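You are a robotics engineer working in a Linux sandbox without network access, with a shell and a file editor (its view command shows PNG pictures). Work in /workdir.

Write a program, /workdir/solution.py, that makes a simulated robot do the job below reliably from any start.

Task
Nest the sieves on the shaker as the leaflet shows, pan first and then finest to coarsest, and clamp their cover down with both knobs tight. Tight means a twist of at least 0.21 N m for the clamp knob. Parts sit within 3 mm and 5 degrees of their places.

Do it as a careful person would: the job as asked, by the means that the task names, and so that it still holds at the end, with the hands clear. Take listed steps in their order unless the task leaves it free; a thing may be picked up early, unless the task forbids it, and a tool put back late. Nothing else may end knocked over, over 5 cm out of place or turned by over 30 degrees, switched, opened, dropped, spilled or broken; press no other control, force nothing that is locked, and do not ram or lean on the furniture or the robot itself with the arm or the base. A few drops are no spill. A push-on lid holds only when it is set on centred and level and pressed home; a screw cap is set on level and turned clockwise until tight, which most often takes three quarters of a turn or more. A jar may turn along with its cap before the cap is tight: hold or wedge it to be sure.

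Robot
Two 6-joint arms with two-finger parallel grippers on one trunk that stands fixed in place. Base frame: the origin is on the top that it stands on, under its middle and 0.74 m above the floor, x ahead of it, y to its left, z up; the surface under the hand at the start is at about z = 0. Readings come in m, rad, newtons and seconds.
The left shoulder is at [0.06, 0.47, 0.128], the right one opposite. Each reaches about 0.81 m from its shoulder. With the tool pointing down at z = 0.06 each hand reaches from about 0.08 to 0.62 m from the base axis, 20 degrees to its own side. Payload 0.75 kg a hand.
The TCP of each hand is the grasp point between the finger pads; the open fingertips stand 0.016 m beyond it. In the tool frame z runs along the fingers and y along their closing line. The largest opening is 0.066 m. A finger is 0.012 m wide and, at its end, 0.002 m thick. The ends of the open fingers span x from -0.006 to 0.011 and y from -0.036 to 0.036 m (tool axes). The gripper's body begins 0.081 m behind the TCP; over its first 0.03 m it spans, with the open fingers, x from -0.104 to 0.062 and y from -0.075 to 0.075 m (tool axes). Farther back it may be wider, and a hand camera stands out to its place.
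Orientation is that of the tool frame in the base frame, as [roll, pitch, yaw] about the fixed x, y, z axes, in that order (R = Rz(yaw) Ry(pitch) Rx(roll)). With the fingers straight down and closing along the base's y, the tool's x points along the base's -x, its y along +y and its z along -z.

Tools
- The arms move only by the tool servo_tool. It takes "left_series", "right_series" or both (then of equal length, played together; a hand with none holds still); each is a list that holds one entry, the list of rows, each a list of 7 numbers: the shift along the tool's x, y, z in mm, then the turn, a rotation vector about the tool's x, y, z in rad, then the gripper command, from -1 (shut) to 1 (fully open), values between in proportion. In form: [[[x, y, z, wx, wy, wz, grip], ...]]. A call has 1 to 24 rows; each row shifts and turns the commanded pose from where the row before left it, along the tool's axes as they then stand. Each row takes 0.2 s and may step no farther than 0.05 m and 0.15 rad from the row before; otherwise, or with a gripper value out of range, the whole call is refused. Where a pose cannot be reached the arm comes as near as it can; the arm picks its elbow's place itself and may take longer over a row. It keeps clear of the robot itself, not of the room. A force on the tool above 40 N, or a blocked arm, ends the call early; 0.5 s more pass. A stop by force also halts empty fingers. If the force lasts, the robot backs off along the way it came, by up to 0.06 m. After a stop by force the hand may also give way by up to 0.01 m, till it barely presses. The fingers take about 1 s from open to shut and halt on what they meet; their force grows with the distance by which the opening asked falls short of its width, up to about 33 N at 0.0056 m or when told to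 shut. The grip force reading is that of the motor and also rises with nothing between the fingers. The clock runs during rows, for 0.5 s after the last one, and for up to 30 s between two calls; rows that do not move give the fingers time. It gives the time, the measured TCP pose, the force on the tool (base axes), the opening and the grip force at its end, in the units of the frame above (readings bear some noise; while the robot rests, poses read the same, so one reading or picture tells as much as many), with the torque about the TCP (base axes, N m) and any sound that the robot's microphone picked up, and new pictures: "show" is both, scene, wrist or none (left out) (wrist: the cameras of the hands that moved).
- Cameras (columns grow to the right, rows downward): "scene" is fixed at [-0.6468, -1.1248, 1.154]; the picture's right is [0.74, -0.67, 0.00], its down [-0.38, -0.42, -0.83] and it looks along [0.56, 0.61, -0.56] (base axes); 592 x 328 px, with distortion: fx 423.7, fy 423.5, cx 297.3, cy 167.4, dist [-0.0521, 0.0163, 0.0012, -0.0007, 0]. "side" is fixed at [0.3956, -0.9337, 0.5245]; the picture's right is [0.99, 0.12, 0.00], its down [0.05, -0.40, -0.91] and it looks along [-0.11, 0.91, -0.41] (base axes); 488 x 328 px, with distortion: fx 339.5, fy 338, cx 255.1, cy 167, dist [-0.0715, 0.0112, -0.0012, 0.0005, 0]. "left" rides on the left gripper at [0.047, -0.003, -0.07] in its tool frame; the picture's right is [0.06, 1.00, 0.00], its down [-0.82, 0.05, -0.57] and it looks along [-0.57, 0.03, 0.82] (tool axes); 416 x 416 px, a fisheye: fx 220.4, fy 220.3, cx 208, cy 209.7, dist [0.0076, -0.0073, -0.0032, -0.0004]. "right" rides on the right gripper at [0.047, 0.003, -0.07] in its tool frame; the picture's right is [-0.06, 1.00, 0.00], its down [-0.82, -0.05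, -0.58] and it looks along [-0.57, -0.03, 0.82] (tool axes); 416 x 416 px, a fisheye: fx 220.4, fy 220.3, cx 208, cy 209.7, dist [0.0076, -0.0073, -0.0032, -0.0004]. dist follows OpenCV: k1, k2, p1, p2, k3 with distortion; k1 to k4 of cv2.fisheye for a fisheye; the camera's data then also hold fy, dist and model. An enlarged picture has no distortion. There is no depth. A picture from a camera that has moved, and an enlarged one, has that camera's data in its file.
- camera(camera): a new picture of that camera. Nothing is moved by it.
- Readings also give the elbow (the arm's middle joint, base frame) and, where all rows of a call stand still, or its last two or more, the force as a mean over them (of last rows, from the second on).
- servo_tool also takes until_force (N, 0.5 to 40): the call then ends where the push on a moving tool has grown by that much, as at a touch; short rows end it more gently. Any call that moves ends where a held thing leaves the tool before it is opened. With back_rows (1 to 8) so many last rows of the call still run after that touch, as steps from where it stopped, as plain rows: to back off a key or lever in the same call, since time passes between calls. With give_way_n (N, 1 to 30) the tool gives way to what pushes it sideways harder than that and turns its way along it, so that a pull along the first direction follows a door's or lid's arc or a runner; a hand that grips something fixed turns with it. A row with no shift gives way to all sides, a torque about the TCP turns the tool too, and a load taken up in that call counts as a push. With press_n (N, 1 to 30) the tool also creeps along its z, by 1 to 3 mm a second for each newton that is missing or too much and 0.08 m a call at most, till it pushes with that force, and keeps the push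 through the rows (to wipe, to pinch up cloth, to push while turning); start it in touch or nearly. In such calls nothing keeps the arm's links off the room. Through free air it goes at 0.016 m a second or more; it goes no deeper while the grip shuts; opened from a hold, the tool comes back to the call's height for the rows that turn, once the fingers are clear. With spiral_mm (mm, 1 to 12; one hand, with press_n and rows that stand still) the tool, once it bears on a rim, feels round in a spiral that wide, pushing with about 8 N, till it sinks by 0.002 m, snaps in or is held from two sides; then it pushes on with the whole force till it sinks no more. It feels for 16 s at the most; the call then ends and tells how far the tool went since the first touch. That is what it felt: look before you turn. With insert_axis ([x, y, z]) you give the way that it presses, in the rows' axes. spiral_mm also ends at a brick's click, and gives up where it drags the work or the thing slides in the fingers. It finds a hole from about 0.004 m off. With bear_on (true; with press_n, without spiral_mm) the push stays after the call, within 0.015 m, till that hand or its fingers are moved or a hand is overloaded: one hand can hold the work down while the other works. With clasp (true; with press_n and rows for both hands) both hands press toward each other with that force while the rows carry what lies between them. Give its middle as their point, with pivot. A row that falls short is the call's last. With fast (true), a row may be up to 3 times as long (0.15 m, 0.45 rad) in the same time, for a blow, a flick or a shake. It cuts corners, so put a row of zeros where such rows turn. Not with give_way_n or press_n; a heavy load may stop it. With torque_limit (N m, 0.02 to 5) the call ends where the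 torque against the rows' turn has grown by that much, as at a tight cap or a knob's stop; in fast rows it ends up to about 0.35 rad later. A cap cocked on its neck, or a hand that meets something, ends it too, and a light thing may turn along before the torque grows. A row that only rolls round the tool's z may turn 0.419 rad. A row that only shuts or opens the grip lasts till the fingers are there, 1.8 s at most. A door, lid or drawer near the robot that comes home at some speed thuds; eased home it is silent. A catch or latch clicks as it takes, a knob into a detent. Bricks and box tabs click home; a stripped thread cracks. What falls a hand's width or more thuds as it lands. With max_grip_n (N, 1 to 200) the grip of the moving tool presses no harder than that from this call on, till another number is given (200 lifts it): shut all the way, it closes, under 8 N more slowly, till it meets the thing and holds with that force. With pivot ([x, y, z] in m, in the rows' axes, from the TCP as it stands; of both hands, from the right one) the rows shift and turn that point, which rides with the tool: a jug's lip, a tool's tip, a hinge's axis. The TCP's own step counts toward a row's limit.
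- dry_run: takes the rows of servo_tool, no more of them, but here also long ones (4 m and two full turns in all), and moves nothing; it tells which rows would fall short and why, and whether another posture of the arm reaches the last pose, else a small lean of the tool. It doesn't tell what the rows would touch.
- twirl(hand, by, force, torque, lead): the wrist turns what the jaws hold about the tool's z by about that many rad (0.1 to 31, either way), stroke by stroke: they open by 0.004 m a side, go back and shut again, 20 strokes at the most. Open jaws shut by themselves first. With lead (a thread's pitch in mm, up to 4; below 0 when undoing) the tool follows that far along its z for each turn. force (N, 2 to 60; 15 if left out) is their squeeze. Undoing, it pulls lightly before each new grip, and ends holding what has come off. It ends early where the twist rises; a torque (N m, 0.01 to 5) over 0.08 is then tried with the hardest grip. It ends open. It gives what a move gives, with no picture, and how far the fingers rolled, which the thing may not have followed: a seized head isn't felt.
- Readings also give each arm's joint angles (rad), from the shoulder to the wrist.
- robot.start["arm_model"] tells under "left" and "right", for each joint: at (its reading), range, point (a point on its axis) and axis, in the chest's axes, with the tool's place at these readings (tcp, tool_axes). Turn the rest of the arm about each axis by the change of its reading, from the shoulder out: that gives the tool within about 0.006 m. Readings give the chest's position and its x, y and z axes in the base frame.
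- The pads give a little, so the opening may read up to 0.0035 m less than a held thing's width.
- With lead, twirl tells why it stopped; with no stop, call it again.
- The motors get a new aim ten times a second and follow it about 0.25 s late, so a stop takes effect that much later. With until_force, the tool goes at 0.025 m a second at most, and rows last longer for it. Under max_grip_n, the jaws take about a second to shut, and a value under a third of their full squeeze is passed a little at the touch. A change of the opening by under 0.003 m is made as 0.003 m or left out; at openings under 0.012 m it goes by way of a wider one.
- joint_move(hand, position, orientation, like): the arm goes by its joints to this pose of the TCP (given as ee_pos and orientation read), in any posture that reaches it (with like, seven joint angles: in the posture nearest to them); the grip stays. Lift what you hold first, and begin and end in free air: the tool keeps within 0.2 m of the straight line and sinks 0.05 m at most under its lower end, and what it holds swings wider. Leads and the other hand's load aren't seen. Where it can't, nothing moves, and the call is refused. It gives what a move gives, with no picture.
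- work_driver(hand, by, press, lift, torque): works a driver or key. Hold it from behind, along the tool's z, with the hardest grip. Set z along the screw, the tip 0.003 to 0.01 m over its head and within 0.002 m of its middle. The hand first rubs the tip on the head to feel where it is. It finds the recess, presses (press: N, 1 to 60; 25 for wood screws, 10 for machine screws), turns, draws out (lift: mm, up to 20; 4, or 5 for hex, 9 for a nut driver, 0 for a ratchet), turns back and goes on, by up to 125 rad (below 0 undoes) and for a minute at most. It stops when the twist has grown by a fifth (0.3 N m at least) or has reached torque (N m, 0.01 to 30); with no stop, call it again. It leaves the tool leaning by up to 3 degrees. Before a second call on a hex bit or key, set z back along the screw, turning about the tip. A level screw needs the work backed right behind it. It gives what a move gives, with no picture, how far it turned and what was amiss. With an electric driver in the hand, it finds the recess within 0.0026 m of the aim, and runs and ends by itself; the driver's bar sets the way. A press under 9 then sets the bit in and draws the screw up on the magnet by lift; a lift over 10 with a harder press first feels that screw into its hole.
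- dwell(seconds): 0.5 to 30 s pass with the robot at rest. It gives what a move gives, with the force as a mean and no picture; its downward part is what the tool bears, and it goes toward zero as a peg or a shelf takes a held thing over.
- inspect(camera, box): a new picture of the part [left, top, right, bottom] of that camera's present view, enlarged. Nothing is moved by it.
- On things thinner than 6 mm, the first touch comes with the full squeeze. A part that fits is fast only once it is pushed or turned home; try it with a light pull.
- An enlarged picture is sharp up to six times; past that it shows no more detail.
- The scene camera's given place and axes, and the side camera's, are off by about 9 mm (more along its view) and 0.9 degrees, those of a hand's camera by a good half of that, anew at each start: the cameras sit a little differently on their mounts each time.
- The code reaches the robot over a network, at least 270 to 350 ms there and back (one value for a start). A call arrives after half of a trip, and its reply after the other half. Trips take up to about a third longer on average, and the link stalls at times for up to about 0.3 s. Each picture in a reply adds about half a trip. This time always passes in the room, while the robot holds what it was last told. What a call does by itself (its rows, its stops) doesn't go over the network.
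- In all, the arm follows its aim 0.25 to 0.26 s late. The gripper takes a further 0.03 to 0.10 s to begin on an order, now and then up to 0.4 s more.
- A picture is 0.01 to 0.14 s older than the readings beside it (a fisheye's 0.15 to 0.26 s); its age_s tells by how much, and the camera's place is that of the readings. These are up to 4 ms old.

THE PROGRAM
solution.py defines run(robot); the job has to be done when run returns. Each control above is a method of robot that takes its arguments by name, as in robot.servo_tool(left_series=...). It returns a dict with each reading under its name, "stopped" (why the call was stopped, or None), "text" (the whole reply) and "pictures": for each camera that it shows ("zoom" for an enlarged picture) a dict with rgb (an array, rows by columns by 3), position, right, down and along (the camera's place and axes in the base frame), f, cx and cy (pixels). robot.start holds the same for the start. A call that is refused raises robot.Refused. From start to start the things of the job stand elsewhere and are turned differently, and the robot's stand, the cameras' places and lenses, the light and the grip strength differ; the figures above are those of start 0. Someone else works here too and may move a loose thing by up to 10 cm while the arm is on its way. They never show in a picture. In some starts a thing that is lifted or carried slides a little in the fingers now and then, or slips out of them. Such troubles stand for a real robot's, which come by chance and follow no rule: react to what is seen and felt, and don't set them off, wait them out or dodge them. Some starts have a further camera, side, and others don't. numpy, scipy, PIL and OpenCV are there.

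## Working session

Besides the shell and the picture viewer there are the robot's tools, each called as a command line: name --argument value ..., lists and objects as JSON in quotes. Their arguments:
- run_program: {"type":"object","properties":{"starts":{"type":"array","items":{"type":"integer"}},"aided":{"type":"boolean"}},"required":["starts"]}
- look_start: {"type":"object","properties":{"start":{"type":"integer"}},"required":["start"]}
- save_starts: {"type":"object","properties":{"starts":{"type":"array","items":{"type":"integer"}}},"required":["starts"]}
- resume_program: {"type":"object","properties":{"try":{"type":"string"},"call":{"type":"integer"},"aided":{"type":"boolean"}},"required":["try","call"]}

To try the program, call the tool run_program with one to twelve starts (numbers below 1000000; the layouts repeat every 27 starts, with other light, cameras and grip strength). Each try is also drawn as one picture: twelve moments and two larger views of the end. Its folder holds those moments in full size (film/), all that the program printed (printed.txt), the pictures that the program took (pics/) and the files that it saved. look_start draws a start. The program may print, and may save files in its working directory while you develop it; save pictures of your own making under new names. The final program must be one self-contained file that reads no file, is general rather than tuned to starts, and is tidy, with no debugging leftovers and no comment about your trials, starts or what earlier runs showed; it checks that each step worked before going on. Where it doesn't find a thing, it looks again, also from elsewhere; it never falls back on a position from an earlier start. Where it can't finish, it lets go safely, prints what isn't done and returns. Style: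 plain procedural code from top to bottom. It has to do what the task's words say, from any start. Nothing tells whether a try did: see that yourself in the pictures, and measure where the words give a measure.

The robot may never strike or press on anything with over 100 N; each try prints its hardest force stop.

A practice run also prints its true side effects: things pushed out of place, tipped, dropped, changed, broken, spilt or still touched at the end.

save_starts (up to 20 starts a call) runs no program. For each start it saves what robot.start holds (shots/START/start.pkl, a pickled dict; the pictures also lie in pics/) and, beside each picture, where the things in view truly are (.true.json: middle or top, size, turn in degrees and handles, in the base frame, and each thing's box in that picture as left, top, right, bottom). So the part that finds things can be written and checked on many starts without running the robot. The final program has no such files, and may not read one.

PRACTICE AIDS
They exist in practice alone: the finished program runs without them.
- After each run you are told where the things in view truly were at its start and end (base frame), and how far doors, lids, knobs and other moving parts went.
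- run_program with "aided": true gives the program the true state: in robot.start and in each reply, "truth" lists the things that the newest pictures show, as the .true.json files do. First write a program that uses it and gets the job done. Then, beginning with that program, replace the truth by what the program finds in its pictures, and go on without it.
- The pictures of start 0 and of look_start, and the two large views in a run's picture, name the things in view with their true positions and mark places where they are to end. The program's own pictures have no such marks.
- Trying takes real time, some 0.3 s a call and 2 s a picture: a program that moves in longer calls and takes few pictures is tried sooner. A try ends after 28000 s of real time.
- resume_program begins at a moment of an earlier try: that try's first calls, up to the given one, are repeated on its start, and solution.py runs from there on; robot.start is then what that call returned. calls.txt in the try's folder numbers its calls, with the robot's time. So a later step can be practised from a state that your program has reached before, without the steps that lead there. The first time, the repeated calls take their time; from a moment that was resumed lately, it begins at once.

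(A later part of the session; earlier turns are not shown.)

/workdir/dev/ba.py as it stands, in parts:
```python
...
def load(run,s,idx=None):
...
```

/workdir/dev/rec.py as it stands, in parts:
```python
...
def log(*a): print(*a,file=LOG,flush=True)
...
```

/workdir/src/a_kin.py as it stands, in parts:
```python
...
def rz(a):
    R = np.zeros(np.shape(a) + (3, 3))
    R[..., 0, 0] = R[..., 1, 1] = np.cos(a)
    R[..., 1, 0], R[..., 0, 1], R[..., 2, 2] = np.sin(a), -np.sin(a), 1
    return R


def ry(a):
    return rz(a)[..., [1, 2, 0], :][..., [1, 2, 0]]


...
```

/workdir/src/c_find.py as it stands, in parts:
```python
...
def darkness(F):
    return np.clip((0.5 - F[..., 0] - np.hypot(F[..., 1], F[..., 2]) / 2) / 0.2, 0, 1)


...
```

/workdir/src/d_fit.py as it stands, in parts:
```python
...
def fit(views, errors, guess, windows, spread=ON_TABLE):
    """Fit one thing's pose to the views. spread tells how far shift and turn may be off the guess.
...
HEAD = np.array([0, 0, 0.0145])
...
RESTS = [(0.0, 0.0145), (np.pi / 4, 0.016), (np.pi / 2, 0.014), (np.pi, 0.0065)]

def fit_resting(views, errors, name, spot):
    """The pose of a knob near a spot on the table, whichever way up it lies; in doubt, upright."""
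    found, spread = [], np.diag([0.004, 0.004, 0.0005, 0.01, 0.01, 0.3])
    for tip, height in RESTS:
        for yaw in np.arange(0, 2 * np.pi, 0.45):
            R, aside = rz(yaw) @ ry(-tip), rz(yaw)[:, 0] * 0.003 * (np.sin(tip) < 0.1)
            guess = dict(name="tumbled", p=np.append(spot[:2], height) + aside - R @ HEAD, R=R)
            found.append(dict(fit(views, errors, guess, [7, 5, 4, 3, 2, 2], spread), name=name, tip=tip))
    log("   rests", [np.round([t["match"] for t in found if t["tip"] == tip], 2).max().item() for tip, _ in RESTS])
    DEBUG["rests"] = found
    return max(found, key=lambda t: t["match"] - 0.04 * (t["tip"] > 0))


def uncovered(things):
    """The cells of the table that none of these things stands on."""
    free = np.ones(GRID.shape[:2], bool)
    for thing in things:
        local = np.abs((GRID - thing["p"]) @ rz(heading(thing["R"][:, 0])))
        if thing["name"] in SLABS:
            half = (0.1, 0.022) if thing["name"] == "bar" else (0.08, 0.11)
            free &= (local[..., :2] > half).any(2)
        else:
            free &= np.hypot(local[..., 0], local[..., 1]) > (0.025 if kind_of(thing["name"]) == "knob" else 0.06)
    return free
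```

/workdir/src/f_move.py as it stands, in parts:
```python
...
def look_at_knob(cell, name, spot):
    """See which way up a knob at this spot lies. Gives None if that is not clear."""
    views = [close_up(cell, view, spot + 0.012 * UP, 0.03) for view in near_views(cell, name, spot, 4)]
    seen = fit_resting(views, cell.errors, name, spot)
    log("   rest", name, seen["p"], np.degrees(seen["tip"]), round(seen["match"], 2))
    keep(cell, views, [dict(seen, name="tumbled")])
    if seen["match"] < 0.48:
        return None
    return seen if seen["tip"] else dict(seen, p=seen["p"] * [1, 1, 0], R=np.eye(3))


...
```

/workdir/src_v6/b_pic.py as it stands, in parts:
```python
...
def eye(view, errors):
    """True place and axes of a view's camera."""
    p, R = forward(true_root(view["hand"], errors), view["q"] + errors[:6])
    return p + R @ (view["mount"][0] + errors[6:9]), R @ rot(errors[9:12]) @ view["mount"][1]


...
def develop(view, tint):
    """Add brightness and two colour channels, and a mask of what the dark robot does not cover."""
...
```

```bash
cd /workdir; cat src/h_job.py
```

```text
# ---------------------------------------------------------------- the nest

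NEST = ("pan",) + SIEVES + ("cover",)
# The height of each part's bottom above the table when it is in place.
LEVEL = dict(zip(NEST, 0.0655 + 0.022 * np.arange(7) + [0, 0, 0, 0, 0, 0, 0.004]), bar=0.2105)
THREAD_START, KNOB_DOWN, PITCH = 0.23, 0.2225, 0.00125
# Twists in N m: one safely over what is asked, and one that a knob gives only at its stop.
FIRM, AT_STOP = 0.28, 0.42
# How far from its place a part may be seen: aside, in height and in lean.
LEEWAY = {"pan": (0.0028, 0.005, 0.045), "sieve": (0.0028, 0.005, 0.045), "cover": (0.0028, 0.005, 0.045),
          "bar": (0.006, 0.006, 0.13), "knob": (0.008, 0.006, 0.25)}


def place_of(cell, name):
    """The pose at which a part is to be let go."""
    shaker = cell.things["shaker"]
    if name in KNOBS:
        return shaker["p"] + shaker["R"] @ [0, (2 * KNOBS.index(name) - 1) * ROD_APART, THREAD_START], shaker["R"]
    return shaker["p"] + LEVEL[name] * UP, shaker["R"] @ rz(np.pi / 2)


def sits(cell, name):
    """Whether a part was seen in its place. If so, it is noted as level there."""
    thing, (p, R) = cell.things[name], place_of(cell, name)
    off = thing["p"] - p
    if off[2] < -0.012 or (np.array([np.linalg.norm(off[:2]), off[2], lean(thing)]) > LEEWAY[kind_of(name)]).any():
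        return False
    thing.update(p=p + off * [name in NEST, name in NEST, name in KNOBS and off[2] < -0.004], R=R)
    return True


def let_go(cell, hand):
    """Let go of a part on the shaker and look at it. Tells whether it sits right."""
    name = cell.arm[hand].load["name"]
    release(cell, hand)
    set_opening(cell, hand, OPEN)
    view = snapshot(cell, hand)
    seen = refit([view], cell.errors, cell.things[name], UNSURE)
    log("   placed", name, ((seen["p"] - place_of(cell, name)[0]) * 1e3).round(1), "lean %.1f" % np.degrees(lean(seen)), round(seen["match"], 2), seen["count"])
    keep(cell, [view], [seen])
    if seen["match"] < SEEN:
        forget(cell, name)
        return False
    cell.things[name] = seen
    return sits(cell, name)


def seat_in_nest(cell, hand, goal):
    """Lower a part into the one below, aimed by what the same picture shows of both, and centre it on the shaker."""
    name = cell.arm[hand].load["name"]
    below = cell.things[(("shaker",) + NEST)[NEST.index(name)]]
    middle, R = carry(cell, hand, goal, 0.028)
    for attempt in range(5):
        view = hidden_by(measure_load(cell, hand), cell.errors, load_pose(cell, hand))
        seen = refit([view], cell.errors, below, np.diag([0.002, 0.002, 0.0015, 1e-4, 1e-4, 1e-4]), 6)
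        shift = (seen["p"] - below["p"]) * (seen["match"] > 0.35)
        mouth = np.append((below["p"] + shift)[:2], middle[2] + shift[2])
        inward = (middle + shift / 2 - mouth) * [1, 1, 0]
        inward /= max(1, np.linalg.norm(inward) / 0.0015)
        stray = cell.random.normal(size=3) * [0.0006, 0.0006, 0] * min(attempt, 2)
        log("   below", (shift * 1e3).round(1), round(seen["match"], 2), seen["count"], "mouth", ((mouth - middle) * 1e3).round(1), "inward", (inward * 1e3).round(1))
        lower_to(cell, hand, mouth + inward / 3 + stray + 0.0125 * UP, R, 0.005, 0.0009)
        log("   above", ((load_pose(cell, hand)["p"] - mouth) * 1e3).round(1))
        lower_to(cell, hand, mouth + inward + 0.002 * UP, R, 0.003)
        measure_load(cell, hand)
        log("   down", ((load_pose(cell, hand)["p"] - mouth) * 1e3).round(1), "lean %.1f" % np.degrees(lean(load_pose(cell, hand))), cell.arm[hand].force)
        if load_pose(cell, hand)["p"][2] < mouth[2] + 0.0075:
            lower_to(cell, hand, mouth + inward + 0.0015 * UP, R, 0.003, 0.0008, height=0.0013)
        log("   centred", ((load_pose(cell, hand)["p"] - mouth) * 1e3).round(1))
        if load_pose(cell, hand)["p"][2] < mouth[2] + (0.003 if name == "cover" else 0.004):
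            return let_go(cell, hand)
        rise(cell, hand, 0.022)
    raise Trouble(f"the {name} does not go into the nest")


# ---------------------------------------------------------------- the clamp

def rub(cell, hand, radius):
    """Rub the load round in a level spiral, twisting it a little, so that a hole that bears on its rod can find it."""
    arm, share = cell.arm[hand], np.linspace(0, 1, 25)[1:-1]
    a, swell = 6 * np.pi * share + cell.random.uniform(0, 7), radius * np.minimum(0.3 + share, 6 - 6 * share).clip(0, 1)
    (p, R), middle = tool(cell, hand), load_pose(cell, hand)["p"]
    turns, shifts = rz(4 * swell * np.sin(1.7 * a)), rz(a)[..., 0] * swell[:, None]
    changes = posture(cell, hand, middle + shifts + turns @ (p - middle), turns @ R) - joints(cell, hand)
    leads = friction(arm.q)[1] * (np.sign(np.diff(changes, axis=0, prepend=0)) - arm.side) * [0.6, 0, 0, 0.6, 0.6, 0.6]
    send(cell, hand, [*(arm.aim + changes + leads), arm.aim])


def depths(cell, hand):
    """How far the load's highest and lowest hole have gone down over the rods."""
    load = load_pose(cell, hand)
    if load["name"] in NEST or np.linalg.norm((load["p"] - place_of(cell, load["name"])[0])[:2]) > 0.009:
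        return 0, 0
    slant = (load["name"] == "bar") * ROD_APART * abs(load["R"][2, 0])
    log("   rods: off", ((load["p"] - place_of(cell, load["name"])[0])[:2] * 1e3).round(1), "depth %.1f slant %.1f" % ((ROD_TOP - load["p"][2]) * 1e3, slant * 1e3), truth_of(cell))
    return ROD_TOP - load["p"][2] - slant, ROD_TOP - load["p"][2] + slant


def thread_on(cell, hand, aim, R):
    """Thread the load over the rods and down to this point. If no hole finds its rod, lift it again.

    It is not pushed down till all holes are on, since the bar would wedge on one rod alone."""
    top = np.append(aim[:2], ROD_TOP)
    lower_to(cell, hand, top + 0.003 * UP, R, 0.003, 0.0009, lean=0.018)
    log("   above", ((load_pose(cell, hand)["p"] - top) * 1e3).round(1))
    lower_to(cell, hand, top - 0.0115 * UP, R, 0.003)
    for radius in (0.004, 0.004, 0.005, None):
        measure_load(cell, hand)
        least, most = depths(cell, hand)
        if least > 0.003:
            lower_to(cell, hand, np.append(load_pose(cell, hand)["p"][:2], aim[2] - 0.001), R, 0.003)
            log("   down", ((load_pose(cell, hand)["p"] - aim) * 1e3).round(1))
            return True
        if not radius or most > 0.018:
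            break
        rub(cell, hand, radius)
    if most < 0.004:
        lower_to(cell, hand, np.append(load_pose(cell, hand)["p"][:2], ROD_TOP + 0.011), R, 0.003)
    return most >= 0.004


def seat_bar(cell, hand, goal):
    """Thread the bar over both rods and down onto the cover."""
    p, R = carry(cell, hand, goal, hover("bar", goal[0]))
    for _ in range(3):
        measure_load(cell, hand)
        if thread_on(cell, hand, p, R):
            return let_go(cell, hand)
    raise Trouble("the bar does not go over the rods")


def bar_shift(cell, view, point):
    """By how much a view shows a point that is fixed to the bar off its known place."""
    bar = cell.things["bar"]
    seen = refit([view], cell.errors, bar, np.diag([0.002, 0.002, 0.002, 0.01, 0.01, 0.005]), 6)
    shift = seen["p"] + seen["R"] @ bar["R"].T @ (point - bar["p"]) - point
    log("   bar", (shift * 1e3).round(1), round(seen["match"], 2), seen["count"])
    keep(cell, [view], [seen])
    return shift * (seen["match"] > 0.35)


def seat_knob(cell, hand, goal):
    """Slide a knob over its rod, down to where the thread begins."""
    p, R = carry(cell, hand, goal, hover("knob", goal[0]))
    lower_to(cell, hand, np.append(p[:2], ROD_TOP + 0.012), R, 0.005)
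    for trust in (0.5, 0, 1, 0.5):
        view = hidden_by(measure_load(cell, hand), cell.errors, load_pose(cell, hand))
        if thread_on(cell, hand, p + trust * bar_shift(cell, view, p), R):
            return let_go(cell, hand)
    raise Trouble("the knob does not go over its rod")


def wrench(cell, name):
    """How to turn a knob on its rod: the hand, its tilt, and the headings at which a stroke begins and ends."""
    yaws, best = np.radians(np.arange(0, 360, 5)), (0,)
    for hand in HANDS:
        for tilt in TILTS[TILTS > 0.3]:
            R = leaning(yaws, tilt + 0 * yaws)
            point = np.append(cell.things[name]["p"][:2], LEVEL["bar"] + 0.012) + GRIPS["knob"][0][0]
            merits = ease(cell, hand, name, point - R @ PAD, R, 0.012) * (1 - 0.8 * abs(tilt - 0.55))
            for steps in (9, 18, 27):
                worst = np.min([np.roll(merits, k) for k in range(steps + 1)], 0)
                merit = worst.max() * steps ** 0.8
                if merit > best[0]:
                    best = merit, hand, tilt, yaws[worst.argmax()], yaws[worst.argmax()] - yaws[steps]
    if best[0] <= 0:
        raise Trouble("the knob is out of reach")
    log("wrench", name, best[:2], np.degrees(best[2:]), "call", cell.robot.n)
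    return SimpleNamespace(name=name, **dict(zip(("hand", "tilt", "start", "end"), best[1:])))


def arc(cell, way, a, b, sink=0.0):
    """The true joint angles that swing the hand round its knob from one heading to another."""
    R = leaning(np.linspace(a, b, 30), np.full(30, way.tilt))
    point = cell.things[way.name]["p"] + GRIPS["knob"][0][0] - np.linspace(0, sink, 30)[:, None] * UP
    return posture(cell, way.hand, point - R @ PAD, R)


def measure_gap(cell, way):
    """Measure where the knob between the open fingers is. Gives how far it has yet to go down to the level bar."""
    view, knob = snapshot(cell, way.hand), cell.things[way.name]
    views = [unmasked(view), unmasked(close_up(cell, view, knob["p"] + 0.012 * UP, 0.026))]
    seen = refit(views, cell.errors, knob, np.diag([0.002, 0.002, 0.003, 0.004, 0.004, 1e-4]))
    keep(cell, views[1:], [seen])
    log("   gap %.2f" % ((seen["p"][2] - KNOB_DOWN) * 1e3), ((seen["p"] - cell.things["shaker"]["p"]) * 1e3).round(1), round(seen["match"], 2))
    if seen["match"] < SEEN:
        forget(cell, way.name)
        raise Trouble("the knob is not seen on its rod")
    knob["p"] = seen["p"]
    return seen["p"][2] - KNOB_DOWN


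def reach_knob(cell, way):
    """Put the open fingers round a knob, ready for a stroke."""
    hand, arm = way.hand, cell.arm[way.hand]
    p, R = forward(root_of(cell, hand), arc(cell, way, way.start, way.start)[0])
    arm.opening = OPEN
    travel(cell, hand, posture(cell, hand, p + 0.022 * UP, R))
    line(cell, hand, p, R, 0.006)


def swing_back(cell, way, yaw):
    """Open the fingers and swing them back to the start of a stroke."""
    cell.arm[way.hand].opening = GRIPS["knob"][1]
    follow(cell, way.hand, [arc(cell, way, yaw, way.start)], 0.036)


def twist(cell, way):
    """The torque about the knob's axis against tightening, as the hand reads it."""
    arm = cell.arm[way.hand]
    return (arm.torque + np.cross(tool(cell, way.hand)[0] - cell.things[way.name]["p"], arm.force))[2]


def present_yaw(cell, way):
    return way.start + wrap(heading(tool(cell, way.hand)[1][:, 2]) - way.start + 1) - 1


def run_down(cell, way, leave):
    """Spin a knob down till this gap is left under it, or it bears on the bar."""
    hand, arm, stroke = way.hand, cell.arm[way.hand], way.start - way.end
    drop, gap, stops = PITCH * stroke / (2 * np.pi), measure_gap(cell, way), 0
    for _ in range(12):
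        count = min(int((gap - leave) / drop + 0.5), int(0.003 / drop))
        if count <= 0:
            return
        swing_back(cell, way, way.start)
        for _ in range(count):
            arm.opening = 0
            free = follow(cell, hand, [arc(cell, way, way.start, way.end, 0.002)], 0.036, strict=False, torque_limit=0.3)
            log("      stroke", free, "%.2f" % twist(cell, way), arm.width, truth_of(cell))
            if not free:
                set_opening(cell, hand, GRIPS["knob"][1])
            swing_back(cell, way, present_yaw(cell, way))
            if not free:
                break
            cell.things[way.name]["p"] = cell.things[way.name]["p"] - drop * UP
        gap, stops = measure_gap(cell, way), 0 if free else stops + 1
        if not free and gap < 0.001 * stops:
            return
    raise Trouble("the knob does not run down its thread")


def tighten(cell, way):
    """Turn a knob in small steps till the twist leaps at its stop, or has long been well over what is asked.

    A first stroke with open fingers shows how much of the twist is the arm's own friction."""
    yaws = np.arange(way.start, way.end - 0.01, -np.radians(7.5))

    def stroke():
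        for a, b in zip(yaws, yaws[1:]):
            follow(cell, way.hand, [arc(cell, way, a, b)], 0.02)
            yield twist(cell, way)

    swing_back(cell, way, way.start)
    idle, firm = np.mean(list(stroke())), 0
    for _ in range(200 // len(yaws)):
        swing_back(cell, way, way.end)
        cell.arm[way.hand].opening, before, seen = 0, 0, []
        for reading in stroke():
            torque = reading - idle
            firm += torque > FIRM
            seen.append((round(float(torque), 2), cell.arm[way.hand].width))
            if torque > max(AT_STOP, before + 0.12) or firm > 36:
                log("   tight", "idle %.2f" % idle, seen, truth_of(cell))
                set_opening(cell, way.hand, GRIPS["knob"][1])
                return
            before = torque
        log("   loose", "idle %.2f" % idle, seen, truth_of(cell))
    raise Trouble("the knob does not get tight")


def knobs_on(cell):
    """Whether both knobs are on their rods; one that is not known to be is looked for and put back."""
    lost = [name for name in KNOBS if name not in cell.things or not sits(cell, name)]
    return all(put(cell, name, seat_knob) for name in lost)


def run_knob(cell, name, leave):
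    if not knobs_on(cell):
        return False
    way = wrench(cell, name)
    reach_knob(cell, way)
    run_down(cell, way, leave)
    rise(cell, way.hand, 0.025)
    return True


def tighten_knob(cell, name):
    if not knobs_on(cell):
        return False
    way = wrench(cell, name)
    reach_knob(cell, way)
    if measure_gap(cell, way) > 0.0025:
        run_down(cell, way, 0)
    tighten(cell, way)
    swing_back(cell, way, present_yaw(cell, way))
    gap = measure_gap(cell, way)
    rise(cell, way.hand, 0.025)
    if gap > 0.003:
        raise Trouble("the knob has stuck above the bar")
    return True


# ---------------------------------------------------------------- the job

def find_things(cell):
    stand_clear(cell)
    study_shaker(cell, survey(cell))
    find_all(cell)
    if cell.things[KNOBS[0]]["p"][1] > cell.things[KNOBS[1]]["p"][1]:
        cell.things.update({a: dict(cell.things[b], name=a) for a, b in (KNOBS, KNOBS[::-1])})
    return True


def fetch_clamp(cell):
    """Move the bar or a knob into the open now if it would be hard to get at with the nest in place."""
    find_all(cell)
    later = SimpleNamespace(**dict(vars(cell), things={"shaker": cell.things["shaker"]}))
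    for name in ("red", "bar"):
        later.things[name] = dict(zip(("p", "R"), place_of(cell, name)))
    for name in KNOBS + ("bar",):
        there = pose(cell.things[name])
        if access(later, name, there).max() < 0.004 and access(cell, name, there).max() > 0:
            move_aside(cell, name, cell.things["shaker"]["p"])
    return True


def put(cell, name, seat):
    """Take a part toward its place; seat does the last of it. Tells whether the part then sits right."""
    find_all(cell)
    goal = place_of(cell, name)
    if np.linalg.norm(cell.things[name]["p"] - goal[0]) < 0.03:
        cell.things[name] = look_round(cell, name, cell.things[name]) or cell.things[name]
        if sits(cell, name):
            return True
    culprit = in_the_way(cell, name)
    if culprit:
        log("in the way", culprit)
        move_aside(cell, culprit, cell.things[name]["p"])
    hand, hold, stop = plan(cell, name, goal)
    pick(cell, hand, name, hold)
    if stop:
        set_down(cell, hand, stop)
        return False
    return seat(cell, hand, goal)


# The first knob stops short of the bar, since one knob alone would tip it.
STEPS = ([("find the parts", find_things, ()), ("get the clamp within reach", fetch_clamp, ())]
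         + [(f"nest the {name}", put, (name, seat_in_nest)) for name in NEST]
         + [("lay the bar", put, ("bar", seat_bar))] + [(f"put on {name}", put, (name, seat_knob)) for name in KNOBS]
         + [(f"run down {name}", run_knob, (name, gap)) for name, gap in zip(KNOBS, (0.0012, 0))]
         + [(f"tighten {name}", tighten_knob, (name,)) for name in KNOBS[::-1]]
         + [(f"try {KNOBS[1]} again", tighten_knob, (KNOBS[1],))])


def recover(cell):
    """Get the hand that is out empty and clear of the things round it."""
    for hand, arm in cell.arm.items():
        if arm.parked:
            continue
        note(cell, cell.robot.dwell(seconds=1.0))
        name = arm.load and arm.load["name"]
        if arm.load and arm.width < EMPTY:
            cell.things[name], arm.load = load_pose(cell, hand), None
            forget(cell, name)
        if not arm.load:
            set_opening(cell, hand, max(arm.opening, min(arm.width + 0.02, OPEN)))
            rise(cell, hand, 0.04)
            arm.opening = OPEN
        elif depths(cell, hand)[1] > 0.004:
            release(cell, hand)
        else:
            rise(cell, hand, 0.03)
            unload(cell, hand)
            forget(cell, name)


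def insist(cell, tries, step, *arguments):
    """Try a step till it tells that it is done; after trouble, get clear first. Gives what is still amiss, if any."""
    amiss, troubled = "it did not come right", False
    for _ in range(tries):
        try:
            if troubled:
                recover(cell)
                troubled = False
            if step(cell, *arguments):
                return None
        except (Trouble, cell.robot.Refused) as trouble:
            log("TROUBLE", trouble, "call", cell.robot.n)
            amiss, troubled = str(trouble), True
    return amiss


def empty_hands(cell):
    if any(arm.load or arm.opening < OPEN for arm in cell.arm.values()):
        recover(cell)
    return True


def stand_clear(cell):
    for hand in HANDS:
        if cell.arm[hand].load:
            let_down(cell, hand)
        park(cell, hand)
    return True


def new_cell(robot):
    """All that is known about the robot and the things round it."""
    cell = SimpleNamespace(robot=robot, things={}, missing={}, tint={}, random=np.random.default_rng(0),
                           caution=0.0, errors={hand: np.zeros(ERRORS) for hand in HANDS},
                           mount={hand: camera_mount(robot.start, hand) for hand in HANDS},
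                           arm={hand: SimpleNamespace(opening=OPEN, sent=OPEN, load=None, lost=True, parked=True)
                                for hand in HANDS})
    note(cell, robot.start)
    return cell


def work(cell, first=0):
    for k, (title, step, arguments) in list(enumerate(STEPS))[first:]:
        amiss = insist(cell, 8, step, *arguments)
        if amiss:
            print(f"Not done: {', '.join(entry[0] for entry in STEPS[k:])} ({amiss}).")
            break
        save(cell, k)
    else:
        print("The nest is clamped and both knobs are tight.")
    insist(cell, 4, empty_hands)
    amiss = insist(cell, 5, stand_clear)
    if amiss:
        print(f"Not done: take the hands clear ({amiss}).")
```

```bash
cd /workdir; cat dev/rec.py dev/full.py dev/x6.py dev/t75.py dev/ks.py dev/env.py
```

```text
# ---- dev only
import pickle, os, sys, time
np.set_printoptions(precision=4, suppress=True, linewidth=200)
LOG=open("log.txt","a") if os.path.exists(".link") else sys.stdout
def log(*a): print(*a,file=LOG,flush=True)
def _pack(r):
    r=dict(r);r.pop("text",None);r["pictures"]={k:dict(v,rgb=cv2.imencode(".png",v["rgb"])[1]) for k,v in (r.get("pictures") or {}).items()};return r
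def _unpack(r):
    r=dict(r);r["pictures"]={k:dict(v,rgb=cv2.imdecode(v["rgb"],1)) for k,v in r["pictures"].items()};return r
class Rec:
    def __init__(s,robot):
        s.robot=robot;s.start=robot.start;s.Refused=robot.Refused;s.f=open("calls.pkl","wb");s.n=0;s.put("start",{},robot.start)
    def put(s,n,k,r): pickle.dump((n,k,r if isinstance(r,str) else _pack(r)),s.f);s.f.flush();s.last=r
    def __getattr__(s,n):
        def call(**k):
            s.n+=1
            try: r=getattr(s.robot,n)(**k)
            except s.Refused as e: s.put(n,k,str(e));log("REFUSED",n,e);raise
            s.put(n,k,r)
            for l in (r.get('text') or '').split('\n'):
                if any(w in l for w in ('sound','thud','crack','click','heard')): log('SOUND call',s.n,l[:200])
            if r.get("stopped"): log("call",s.n,"stopped:",r["stopped"])
            return r
        return call
def calls(d):
    f=open(d+"/calls.pkl","rb");o=[]
    while True:
        try: o.append(pickle.load(f))
        except EOFError: return o
class End(BaseException): pass
class Replay:
    class Refused(Exception): pass
    def __init__(s,d): s.c=calls(d);s.start=_unpack(s.c[0][2]);s.n=0;s.last=s.start
    def __getattr__(s,n):
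        def call(**k):
            s.n+=1
            if s.n>=len(s.c) or s.c[s.n][0]!=n: raise End(s.n,n)
            if isinstance(s.c[s.n][2],str): raise s.Refused(s.c[s.n][2])
            s.last=_unpack(s.c[s.n][2]);return s.last
        return call
def save(cell,tag):
    d=dict(vars(cell));r=d.pop('robot');d['views']=[{k:v for k,v in w.items() if k not in('F','open')} for w in d.get('views',[])]
    pickle.dump(d,open(f'cell_{tag}.pkl','wb'));log('SAVED',tag,'call',r.n+getattr(cell,'n0',0),'clock',r.last.get('clock'))
def restore(path,robot,dev=False):
    cell=SimpleNamespace(**pickle.load(open(path,'rb')));cell.robot=robot
    cell.caution=getattr(cell,'caution',0.0);cell.errors={h:np.append(e,np.zeros(ERRORS-len(e))) for h,e in cell.errors.items()}
    if dev:
        for v in cell.views: develop(v,cell.tint[v['hand']])
    return cell
def drawn(view,errors,things,k=2,w=1.5):
    im=cv2.resize(view['rgb'],None,fx=k,fy=k,interpolation=cv2.INTER_CUBIC).copy();place,axes=eye(view,errors[view['hand']])
    for t in things:
        if not shows(view,place,axes,t): continue
        ww=window_for(view,w);P,_,off,clear,ins=measure(view,place,axes,t,ww)
        for u,o,c,i in zip(lens(view,(P-place)@axes),off,clear,ins):
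            if i: cv2.circle(im,tuple(np.int32(np.clip(((u+0.5)*k-0.5)*16,-1e6,1e6))),20,(0,255,255) if c>0.3 and abs(o)<ww else (255,0,255),-1,cv2.LINE_AA,4)
    return im
KEPT=[0]
def keep(cell,views,things):
    for v in views:
        KEPT[0]+=1;cv2.imwrite(f'k{KEPT[0]:03d}_{things[0]["name"].replace(" ","")}.jpg',drawn(v,cell.errors,things)[...,::-1])
        pickle.dump(({k:x for k,x in v.items() if k not in('F','open')},things,dict(cell.errors),cell.tint),open(f'k{KEPT[0]:03d}.pkl','wb'))
    t=[(x['name'][-5:],x['centre'],x.get('tilt')) for x in cell.robot.last.get('truth') or [] if x['centre'][2]>0.02 and 'leaf' not in x['name']]
    log('      k',KEPT[0],'call',cell.robot.n,t[-1:] if t else '',DEBUG.pop('settle',''))
DEBUG={}
def truth_of(cell):
    return [(x['name'][-4:],round(x['centre'][2]*1e3),x['yaw'],x.get('tilt')) for x in cell.robot.last.get('truth') or [] if ('knob' in x['name'] or 'bar' in x['name']) and x['centre'][2]>0.1]
def run(robot):
    work(new_cell(Rec(robot)))
def knob_truth(cell):
    return [(x['centre'],x['tilt']) for x in cell.robot.camera(camera='scene').get('truth') or [] if 'knob' in x['name']]
_stand_up=stand_up
def stand_up(cell,name):
    _stand_up(cell,name);log('@ after stand up',knob_truth(cell))
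_follow=follow
class Dropped(Exception): pass
def drop_seat(cell,hand,goal):
    global follow
    def cut(cell,hand,legs,step):
        global follow
        follow=_follow
        Q=np.vstack(legs);P=forward(root_of(cell,hand),Q)[0];s=np.cumsum([0,*np.linalg.norm(np.diff(P,axis=0),axis=1)])
        n=np.searchsorted(s,cell.random.uniform(0.03,0.17));m=np.searchsorted(s,s[min(n,len(s)-1)]+0.03)
        follow(cell,hand,[Q[:n+1]],step);arm=cell.arm[hand];log('@ drop at',load_pose(cell,hand)['p'])
        arm.opening=arm.sent=0.036;follow(cell,hand,[Q[n:m+1]],0.015,strict=False);set_opening(cell,hand,0)
        log('@ fell',knob_truth(cell));raise Trouble('dropped')
    follow=cut
    carry(cell,hand,goal,0.04)
def cycle(cell,name):
    try: put(cell,name,drop_seat)
    except Trouble as e: log('TROUBLE',e);recover(cell)
    amiss=insist(cell,4,lambda c:find_all(c) or True);log('@ end',amiss,knob_truth(cell),[cell.things[n]['p'] for n in KNOBS if n in cell.things])
    note(cell,cell.robot.dwell(seconds=0.5));save(cell,'d%d'%cell.robot.n)
    return amiss
def run(robot):
    robot=Rec(robot);cell=restore('../038_start47/cell_9.pkl',robot);note(cell,robot.dwell(seconds=0.5));cell.n0=323
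    for i in range(10):
        if cycle(cell,KNOBS[i%2]): break
exec(open('/workdir/dev/env.py').read())
d=sys.argv[1]
import glob
ids=[int(f.split('/k')[-1][:3]) for f in sorted(glob.glob(d+'/k*_tumbled.jpg'))]
for i in range(0,len(ids),4):
    V=[]
    for k in ids[i:i+4]:
        v,things,errors,tint=pickle.load(open(d+'/k%03d.pkl'%k,'rb'));V.append(develop(v,tint[v['hand']]))
    t=things[0];print(ids[i],np.degrees(t['tip']),end='');fit_resting(V,errors,'knob 1',t['p']+t['R']@HEAD+[0.002,-0.002,0])
# contact sheet of kept pictures: dir cols size ids...  (r prefix = raw)
import sys,glob,cv2,pickle
sys.path.insert(0,'/workdir/dev');from sheet import sheet
d=sys.argv[1];ims=[]
for a in sys.argv[4:]:
    if a[0]=='r': ims.append(pickle.load(open(f'{d}/k{int(a[1:]):03d}.pkl','rb'))[0]['rgb'])
    else: ims.append(cv2.imread(glob.glob(f'{d}/k{int(a):03d}_*.*g')[0])[...,::-1])
sheet(ims,'/workdir/v/a.png',int(sys.argv[2]),int(sys.argv[3]),sys.argv[4:])
import glob,sys
for f in sorted(glob.glob('/workdir/src/*.py')): exec(compile(open(f).read(),f,'exec'))
exec(open('/workdir/dev/rec.py').read())
sys.path.insert(0,'/workdir/dev');from sheet import sheet
def pics(d):
    o=[]
    for i,(n,k,r) in enumerate(calls(d)):
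        if isinstance(r,str) or n=='start': continue
        for c,v in _unpack(r)['pictures'].items(): o.append((i,c,v))
    return o
TRUE=['pan','blue','green','yellow','orange','red','cover','bar','knob1','knob2']
def survey_views(d,n=16):
    C=calls(d);st=_unpack(C[0][2]);M={h:camera_mount(st,h) for h in HANDS}
    V=[make_view(c,M[c],p) for i,c,p in pics(d) if c in HANDS][:n]
    for h in HANDS:
        t=table_tint([v for v in V if v['hand']==h])
        for v in V:
            if v['hand']==h: develop(v,t);v['tint']=t
    return V
def truth(d):
    out={}
    for n,k,r in calls(d):
        if isinstance(r,str): continue
        t=r.get('truth')
        if t and len(t)>=10 and 'pan' in t[0]['name'] and 'knob' in t[9]['name']: out={a:(np.array(b['centre']),b['yaw']) for a,b in zip(TRUE,t)}
    return out
def aims(d,cell=None):
    cmd={h:forward(h,cell.arm[h].aim) for h in HANDS} if cell else {};o=[]
    for i,(n,k,r) in enumerate(calls(d)):
        if isinstance(r,str): continue
        if n=='joint_move': cmd[k['hand']]=np.array(k['position']),Rotation.from_euler('xyz',k['orientation']).as_matrix()
        for h in HANDS:
            if n=='servo_tool' and h+'_series' in k:
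                p,R=cmd[h]
                for row in k[h+'_series'][0]: p=p+R@np.array(row[:3])/1e3;R=R@rot(row[3:6])
                cmd[h]=p,R;o.append((i,h,len(k[h+'_series'][0]),inverse(h,p,R),inverse(h,*read_pose(r,h))))
                if r['stopped']: cmd[h]=read_pose(r,h)
            elif n=='dwell' and o and o[-1][1]==h: o.append((i,h,0,inverse(h,*cmd[h]),inverse(h,*read_pose(r,h))))
    return o
```

```bash
cd /workdir; grep -n -E "look_for|rest|round|@ |stand up|      k " runs/042_start47/log.txt | cut -c1-220 | sed -n 1,60p; echo ...; grep -n -E "look_for|rest|round|@ |stand up|      k " runs/042_start47/log.txt | cut -c1-220 | tail -40
```

```text
3:      k 1 call 5 [('p bar', [0.436, 0.039, 0.217], 0)] 
5:      k 3 call 12 [(' knob', [0.341, -0.219, 0.05], 0)] [0.6, 0.6]
6:@ drop at [ 0.3497 -0.1727  0.0978]
8:@ fell [([0.431, -0.135, 0.011], 0), ([0.299, -0.167, 0.011], 180)]
10:   look_for knob 1 [ 0.3025 -0.1671 -0.    ] 0.52 0.3
11:      k 5 call 26 [('p bar', [0.436, 0.039, 0.217], 0)] 
12:   rests [0.52, 0.41, 0.41, 0.74]
13:   rest knob 1 [ 0.301  -0.1674  0.0199] 180.0 0.74
14:      k 9 call 46 [('p bar', [0.436, 0.039, 0.217], 0)] 
15:stand up knob 1 left merit 0.0161 swing 90.0 tilt -39.99999999999999 call 46
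17:@ after stand up [([0.431, -0.135, 0.011], 0), ([0.269, 0.404, 0.014], 90)]
18:   look_for knob 1 [ 0.2682  0.406  -0.    ] 0.7 0.45
19:      k 11 call 72 [('p bar', [0.436, 0.039, 0.217], 0)] [0.4, 1.1, 1.2, 1.2, 1.2]
20:   rests [0.45, 0.51, 0.79, 0.34]
21:   rest knob 1 [0.2702 0.3917 0.0145] 90.0 0.79
22:      k 15 call 93 [('p bar', [0.436, 0.039, 0.217], 0)] 
23:stand up knob 1 left merit 0.0095 swing 45.0 tilt -45.00000000000001 call 93
25:@ after stand up [([0.431, -0.135, 0.011], 0), ([0.191, -0.041, 0.013], 47)]
26:   look_for knob 1 [ 0.1921 -0.0442  0.    ] 0.86 0.59
27:      k 17 call 118 [('p bar', [0.436, 0.039, 0.217], 0)] [0.5, 1.0, 0.6]
28:   rests [0.47, 0.73, 0.5, 0.35]
29:   rest knob 1 [ 0.1968 -0.0356  0.0047] 45.0 0.73
30:      k 21 call 137 [('p bar', [0.436, 0.039, 0.217], 0)] 
31:stand up knob 1 right merit 0.0059 swing 45.0 tilt -39.99999999999999 call 137
33:@ after stand up [([0.431, -0.135, 0.011], 0), ([0.305, -0.241, 0.011], 0)]
34:   look_for knob 1 [ 0.3078 -0.2416 -0.    ] 0.89 0.76
35:      k 23 call 159 [('p bar', [0.436, 0.039, 0.217], 0)] [0.9, 1.9, 1.1, 1.5, 1.1]
36:   rests [0.79, 0.53, 0.48, 0.4]
37:   rest knob 1 [ 0.307  -0.2415 -0.001 ] 0.0 0.79
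38:      k 27 call 180 [('p bar', [0.436, 0.039, 0.217], 0)] 
39:@ end None [([0.431, -0.135, 0.011], 0), ([0.305, -0.241, 0.011], 0)] [array([ 0.307 , -0.2415, -0.    ]), array([ 0.433 , -0.1362, -0.    ])]
43:      k 28 call 185 [('p bar', [0.436, 0.039, 0.217], 0)] 
45:      k 30 call 192 [(' knob', [0.431, -0.138, 0.052], 0)] [0.7, 0.4]
47:      k 32 call 196 [(' knob', [0.204, 0.06, 0.051], 1)] 
48:@ end None [([0.204, 0.065, 0.011], 0), ([0.305, -0.241, 0.011], 0)] [array([ 0.307 , -0.2415, -0.    ]), array([ 0.2042,  0.0636, -0.    ])]
52:      k 33 call 205 [('p bar', [0.436, 0.039, 0.217], 0)] 
54:      k 35 call 215 [(' knob', [0.306, -0.242, 0.052], 0)] [0.8, 1.2, 1.1, 1.2, 0.7]
55:@ drop at [ 0.3386 -0.1784  0.1137]
57:@ fell [([0.204, 0.065, 0.011], 0), ([0.315, -0.446, 0.013], 47)]
59:   look_for knob 1 [ 0.3148 -0.3002  0.    ] 0.0 0.05
60:      k 37 call 229 [('p bar', [0.436, 0.039, 0.217], 0)] 
61:   look_for knob 1 [ 0.4897 -0.069  -0.    ] 0.04 0.1
62:      k 39 call 236 [('p bar', [0.436, 0.039, 0.217], 0)] 
63:   look_for knob 1 [ 0.3173 -0.449  -0.    ] 0.82 0.55
64:      k 41 call 262 [('p bar', [0.436, 0.039, 0.217], 0)] 
65:   rests [0.45, 0.73, 0.44, 0.34]
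66:   rest knob 1 [ 0.3215 -0.4399  0.004 ] 45.0 0.73
67:      k 45 call 281 [('p bar', [0.436, 0.039, 0.217], 0)] 
68:stand up knob 1 right merit 0.0213 swing 45.0 tilt -40.000000000000014 call 281
70:@ after stand up [([0.204, 0.065, 0.011], 0), ([0.509, -0.208, 0.011], 0)]
71:   look_for knob 1 [ 0.5114 -0.2083 -0.    ] 0.9 0.64
72:      k 47 call 300 [('p bar', [0.436, 0.039, 0.217], 0)] [0.7, 0.6]
73:   rests [0.78, 0.56, 0.54, 0.43]
74:   rest knob 1 [ 0.5114 -0.2082 -0.0003] 0.0 0.78
75:      k 51 call 318 [('p bar', [0.436, 0.039, 0.217], 0)] 
76:@ end None [([0.204, 0.065, 0.011], 0), ([0.509, -0.208, 0.011], 0)] [array([ 0.5114, -0.2082, -0.    ]), array([ 0.2042,  0.0636, -0.    ])]
80:      k 52 call 324 [('p bar', [0.436, 0.039, 0.217], 0)] 
82:      k 54 call 331 [(' knob', [0.204, 0.065, 0.051], 1)] [0.9, 0.6]
83:@ drop at [0.2941 0.0765 0.145 ]
85:@ fell [([0.132, 0.064, 0.011], 180), ([0.509, -0.208, 0.011], 0)]
...
211:@ fell [([0.242, 0.018, 0.011], 0), ([0.463, -0.136, 0.011], 180)]
213:   look_for knob 1 [ 0.4691 -0.1408 -0.    ] 0.61 0.35
214:      k 139 call 824 [('p bar', [0.436, 0.039, 0.217], 0)] 
215:   rests [0.49, 0.4, 0.4, 0.73]
216:   rest knob 1 [ 0.4649 -0.1366  0.0202] 180.0 0.73
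217:      k 143 call 842 [('p bar', [0.436, 0.039, 0.217], 0)] 
218:stand up knob 1 right merit 0.0161 swing 90.0 tilt -39.99999999999999 call 842
220:@ after stand up [([0.242, 0.018, 0.011], 0), ([0.397, -0.371, 0.014], 90)]
221:   look_for knob 1 [ 0.3996 -0.3722  0.    ] 0.63 0.47
222:      k 145 call 865 [('p bar', [0.436, 0.039, 0.217], 0)] [1.0, 0.7, 1.3, 1.2, 0.6]
223:   rests [0.47, 0.5, 0.7, 0.36]
224:   rest knob 1 [ 0.4003 -0.36    0.0131] 90.0 0.7
225:      k 149 call 885 [('p bar', [0.436, 0.039, 0.217], 0)] 
226:stand up knob 1 right merit 0.0320 swing 45.0 tilt -20.00000000000001 call 885
228:@ after stand up [([0.242, 0.018, 0.011], 0), ([0.46, -0.173, 0.013], 47)]
229:   look_for knob 1 [ 0.4653 -0.1741  0.    ] 0.86 0.57
230:      k 151 call 903 [('p bar', [0.436, 0.039, 0.217], 0)] [0.6, 0.2]
231:   rests [0.49, 0.69, 0.48, 0.37]
232:   rest knob 1 [ 0.4546 -0.1714  0.0048] 45.0 0.69
233:      k 155 call 921 [('p bar', [0.436, 0.039, 0.217], 0)] 
234:stand up knob 1 right merit 0.0325 swing 45.0 tilt -25.000000000000004 call 921
236:@ after stand up [([0.242, 0.018, 0.011], 0), ([0.402, -0.255, 0.011], 0)]
237:   look_for knob 1 [ 0.4044 -0.2559 -0.    ] 0.9 0.67
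238:      k 157 call 943 [('p bar', [0.436, 0.039, 0.217], 0)] [0.6, 2.0, 1.9, 1.6, 1.3]
239:   rests [0.74, 0.55, 0.48, 0.41]
240:   rest knob 1 [ 0.4047 -0.2555 -0.0009] 0.0 0.74
241:      k 161 call 963 [('p bar', [0.436, 0.039, 0.217], 0)] 
242:@ end None [([0.242, 0.018, 0.011], 0), ([0.402, -0.255, 0.011], 0)] [array([ 0.4047, -0.2555, -0.    ]), array([ 0.2427,  0.0167, -0.    ])]
246:      k 162 call 971 [('p bar', [0.436, 0.039, 0.217], 0)] 
248:      k 164 call 978 [(' knob', [0.244, 0.017, 0.051], 0)] [0.5, 0.4]
249:@ drop at [0.2981 0.0679 0.1225]
251:@ fell [([0.332, 0.065, 0.014], 90), ([0.402, -0.255, 0.011], 0)]
253:   look_for knob 2 [ 0.3402  0.069  -0.    ] 0.84 0.4
254:      k 166 call 992 [('p bar', [0.436, 0.039, 0.217], 0)] 
255:   rests [0.3, 0.36, 0.39, 0.27]
256:   rest knob 2 [0.3313 0.0595 0.0148] 90.0 0.39
257:      k 170 call 1010 [('p bar', [0.436, 0.039, 0.217], 0)] 
258:   round knob 2 [ 2.8 -2.1 -7.6] lean 20.7 0.46
259:      k 172 call 1017 [('p bar', [0.436, 0.039, 0.217], 0)] 
260:@ end None [([0.332, 0.065, 0.014], 90), ([0.402, -0.255, 0.011], 0)] [array([ 0.4047, -0.2555, -0.    ]), array([ 0.343 ,  0.0668, -0.0076])]
```

```bash
cd /workdir; sed -n 85,100p runs/042_start47/log.txt | cut -c1-200; python dev/ks.py runs/042_start47 4 400 57 58 59 60 167 168 169 170
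```

```text
@ fell [([0.132, 0.064, 0.011], 180), ([0.509, -0.208, 0.011], 0)]
TROUBLE dropped
   look_for knob 2 [ 0.1432  0.0666 -0.    ] 0.54 0.34
      k 56 call 345 [('p bar', [0.436, 0.039, 0.217], 0)] 
   rests [0.32, 0.31, 0.35, 0.32]
   rest knob 2 [ 0.1394  0.0692 -0.0006] 0.0 0.32
      k 60 call 363 [('p bar', [0.436, 0.039, 0.217], 0)] 
   round knob 2 [-9.7 -4.8 -7. ] lean 4.9 0.82
      k 62 call 370 [('p bar', [0.436, 0.039, 0.217], 0)] 
@ end None [([0.132, 0.064, 0.011], 180), ([0.509, -0.208, 0.011], 0)] [array([ 0.5114, -0.2082, -0.    ]), array([ 0.1335,  0.0619, -0.007 ])]
SAVED d372 call 695 clock 1435.1
knob 1 right merit 0.0298 tilt 30.0 stop None call 372
   hover knob 1 [ 0.2  0.4 -0.7] 0.76 30
      k 63 call 376 [('p bar', [0.436, 0.039, 0.217], 0)] 
   load [0.2 0.4 0.3] turn [ 0.6  0.4 -2. ] 0.8 126 width 0.0288
      k 65 call 383 [(' knob', [0.51, -0.21, 0.052], 1)] [0.8, 0.7]
```

View /workdir/v/a.png

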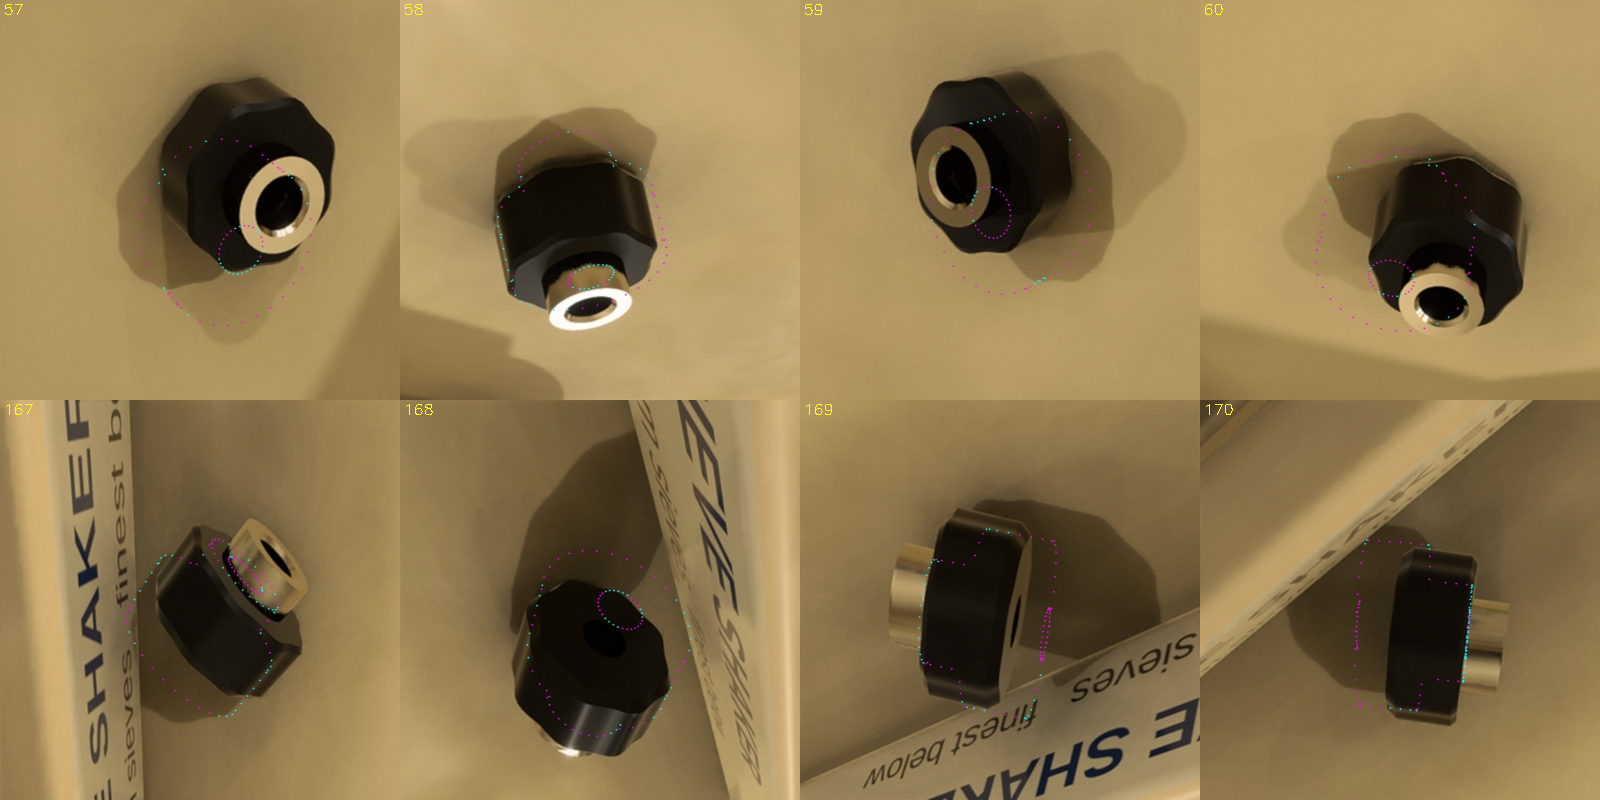

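```bash
cd /workdir; python - <<'E'
import re
p='src/d_fit.py';s=open(p).read()
old=s[s.index('def fit_resting'):s.index('def uncovered')]
new='''def dark_middle(view, errors, z):
    """Where the middle of what is dark in an enlarged view lies on the level plane at height z."""
    place, axes = eye(view, errors[view["hand"]])
    dark = np.argwhere(darkness(view["F"]) * view["open"] > 0.5)
    v, u = np.median(dark, 0) if len(dark) else (view["cy"], view["cx"])
    ray = axes @ [u - view["cx"], v - view["cy"], view["f"]]
    return place + ray * (z - place[2]) / ray[2]


def fit_resting(views, errors, name):
    """The pose of the knob in these enlarged views, whichever way up it lies; in doubt, upright."""
    found, spread = [], np.diag([0.004, 0.004, 0.0005, 0.01, 0.01, 0.3])
    for tip, height in RESTS:
        middle = np.median([dark_middle(view, errors, height) for view in views], 0)
        for yaw in np.arange(0, 2 * np.pi, 0.45):
            R, aside = rz(yaw) @ ry(-tip), rz(yaw)[:, 0] * 0.003 * (np.sin(tip) < 0.1)
            guess = dict(name="tumbled", p=middle + aside - R @ HEAD, R=R)
            found.append(dict(fit(views, errors, guess, [7, 5, 4, 3, 2, 2], spread), name=name, tip=tip))
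    log("   rests", [np.round([t["match"] for t in found if t["tip"] == tip], 2).max().item() for tip, _ in RESTS])
    return max(found, key=lambda t: t["match"] - 0.04 * (t["tip"] > 0))


'''
s=s.replace(old,new);open(p,'w').write(s)
p='src/f_move.py';s=open(p).read()
s=s.replace('''    seen = fit_resting(views, cell.errors, name, spot)
''','''    if not views:
        return None
    seen = fit_resting(views, cell.errors, name)
''')
open(p,'w').write(s)
E
cat > dev/t75.py <<'E'
exec(open('/workdir/dev/env.py').read())
d=sys.argv[1]
import glob
ids=[int(f.split('/k')[-1][:3]) for f in sorted(glob.glob(d+'/k*_tumbled.jpg'))]
for i in range(0,len(ids),4):
    V=[]
    for k in ids[i:i+4]:
        v,things,errors,tint=pickle.load(open(d+'/k%03d.pkl'%k,'rb'));V.append(develop(v,tint[v['hand']]))
    t=things[0];print(ids[i],np.degrees(t['tip']),round(t['match'],2),end='');s=fit_resting(V,errors,'knob 1')
    h=s['p']+s['R']@HEAD
    print('     ',np.degrees(s['tip']),h,[((dark_middle(v,errors,h[2])-h)[:2]*1e3).round(0).tolist() for v in V])
E
cd dev; export OMP_NUM_THREADS=1; (python t75.py ../runs/042_start47 > /tmp/b1.txt 2>&1 &) ; for d in 041_start36 040_start36; do python t75.py ../runs/$d; done; sleep 45; cat /tmp/b1.txt
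```

```text
3 90.0 0.75   rests [0.5, 0.47, 0.75, 0.31]
      90.0 [ 0.3985 -0.2792  0.0135] [[3.0, 1.0], [2.0, 0.0], [-1.0, 0.0], [-1.0, 1.0]]
9 45.0 0.69   rests [0.41, 0.69, 0.4, 0.3]
      45.0 [0.2927 0.2589 0.0151] [[1.0, -6.0], [4.0, 5.0], [1.0, -4.0], [4.0, 0.0]]
15 45.0 0.71   rests [0.47, 0.72, 0.49, 0.36]
      45.0 [ 0.4803 -0.1543  0.0148] [[2.0, 0.0], [1.0, 3.0], [-2.0, -2.0], [1.0, -0.0]]
21 0.0 0.8   rests [0.83, 0.55, 0.53, 0.39]
      0.0 [ 0.5007 -0.4505  0.0138] [[1.0, -2.0], [4.0, 9.0], [-0.0, -0.0], [0.0, -1.0]]
27 0.0 0.64   rests [0.7, 0.49, 0.45, 0.37]
      0.0 [0.2708 0.0524 0.0148] [[-1.0, -1.0], [5.0, 10.0], [-0.0, -1.0], [-0.0, 1.0]]
6 180.0 0.74   rests [0.51, 0.5, 0.44, 0.74]
      180.0 [ 0.3009 -0.1672  0.0054] [[3.0, -1.0], [0.0, 5.0], [-1.0, -1.0], [4.0, -0.0]]
12 90.0 0.79   rests [0.45, 0.51, 0.79, 0.32]
      90.0 [0.2683 0.4061 0.0144] [[-0.0, -2.0], [2.0, 0.0], [3.0, -3.0], [0.0, -4.0]]
18 45.0 0.73   rests [0.47, 0.72, 0.5, 0.36]
      45.0 [ 0.1917 -0.0446  0.0149] [[5.0, 1.0], [0.0, 1.0], [1.0, -2.0], [0.0, 1.0]]
24 0.0 0.79   rests [0.79, 0.44, 0.48, 0.41]
      0.0 [ 0.307  -0.2414  0.0135] [[3.0, -3.0], [-1.0, 9.0], [1.0, 11.0], [-0.0, 0.0]]
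42 45.0 0.73   rests [0.45, 0.72, 0.41, 0.34]
      45.0 [ 0.317  -0.4493  0.014 ] [[3.0, 3.0], [5.0, -2.0], [4.0, 2.0], [-3.0, 2.0]]
48 0.0 0.78   rests [0.78, 0.55, 0.54, 0.42]
      0.0 [ 0.5114 -0.2081  0.0142] [[1.0, -1.0], [-2.0, 1.0], [1.0, 0.0], [-1.0, 0.0]]
57 0.0 0.32   rests [0.57, 0.34, 0.34, 0.71]
      180.0 [0.133  0.0621 0.0071] [[2.0, -2.0], [4.0, 4.0], [-1.0, 3.0], [2.0, -1.0]]
68 0.0 0.73   rests [0.73, 0.5, 0.49, 0.37]
      0.0 [ 0.4897 -0.1486  0.0139] [[1.0, 0.0], [1.0, -4.0], [-1.0, -1.0], [-5.0, -2.0]]
77 180.0 0.74   rests [0.57, 0.42, 0.4, 0.75]
      180.0 [0.2267 0.0571 0.0068] [[0.0, 0.0], [2.0, 5.0], [1.0, -0.0], [-2.0, 4.0]]
83 90.0 0.69   rests [0.42, 0.45, 0.69, 0.33]
```

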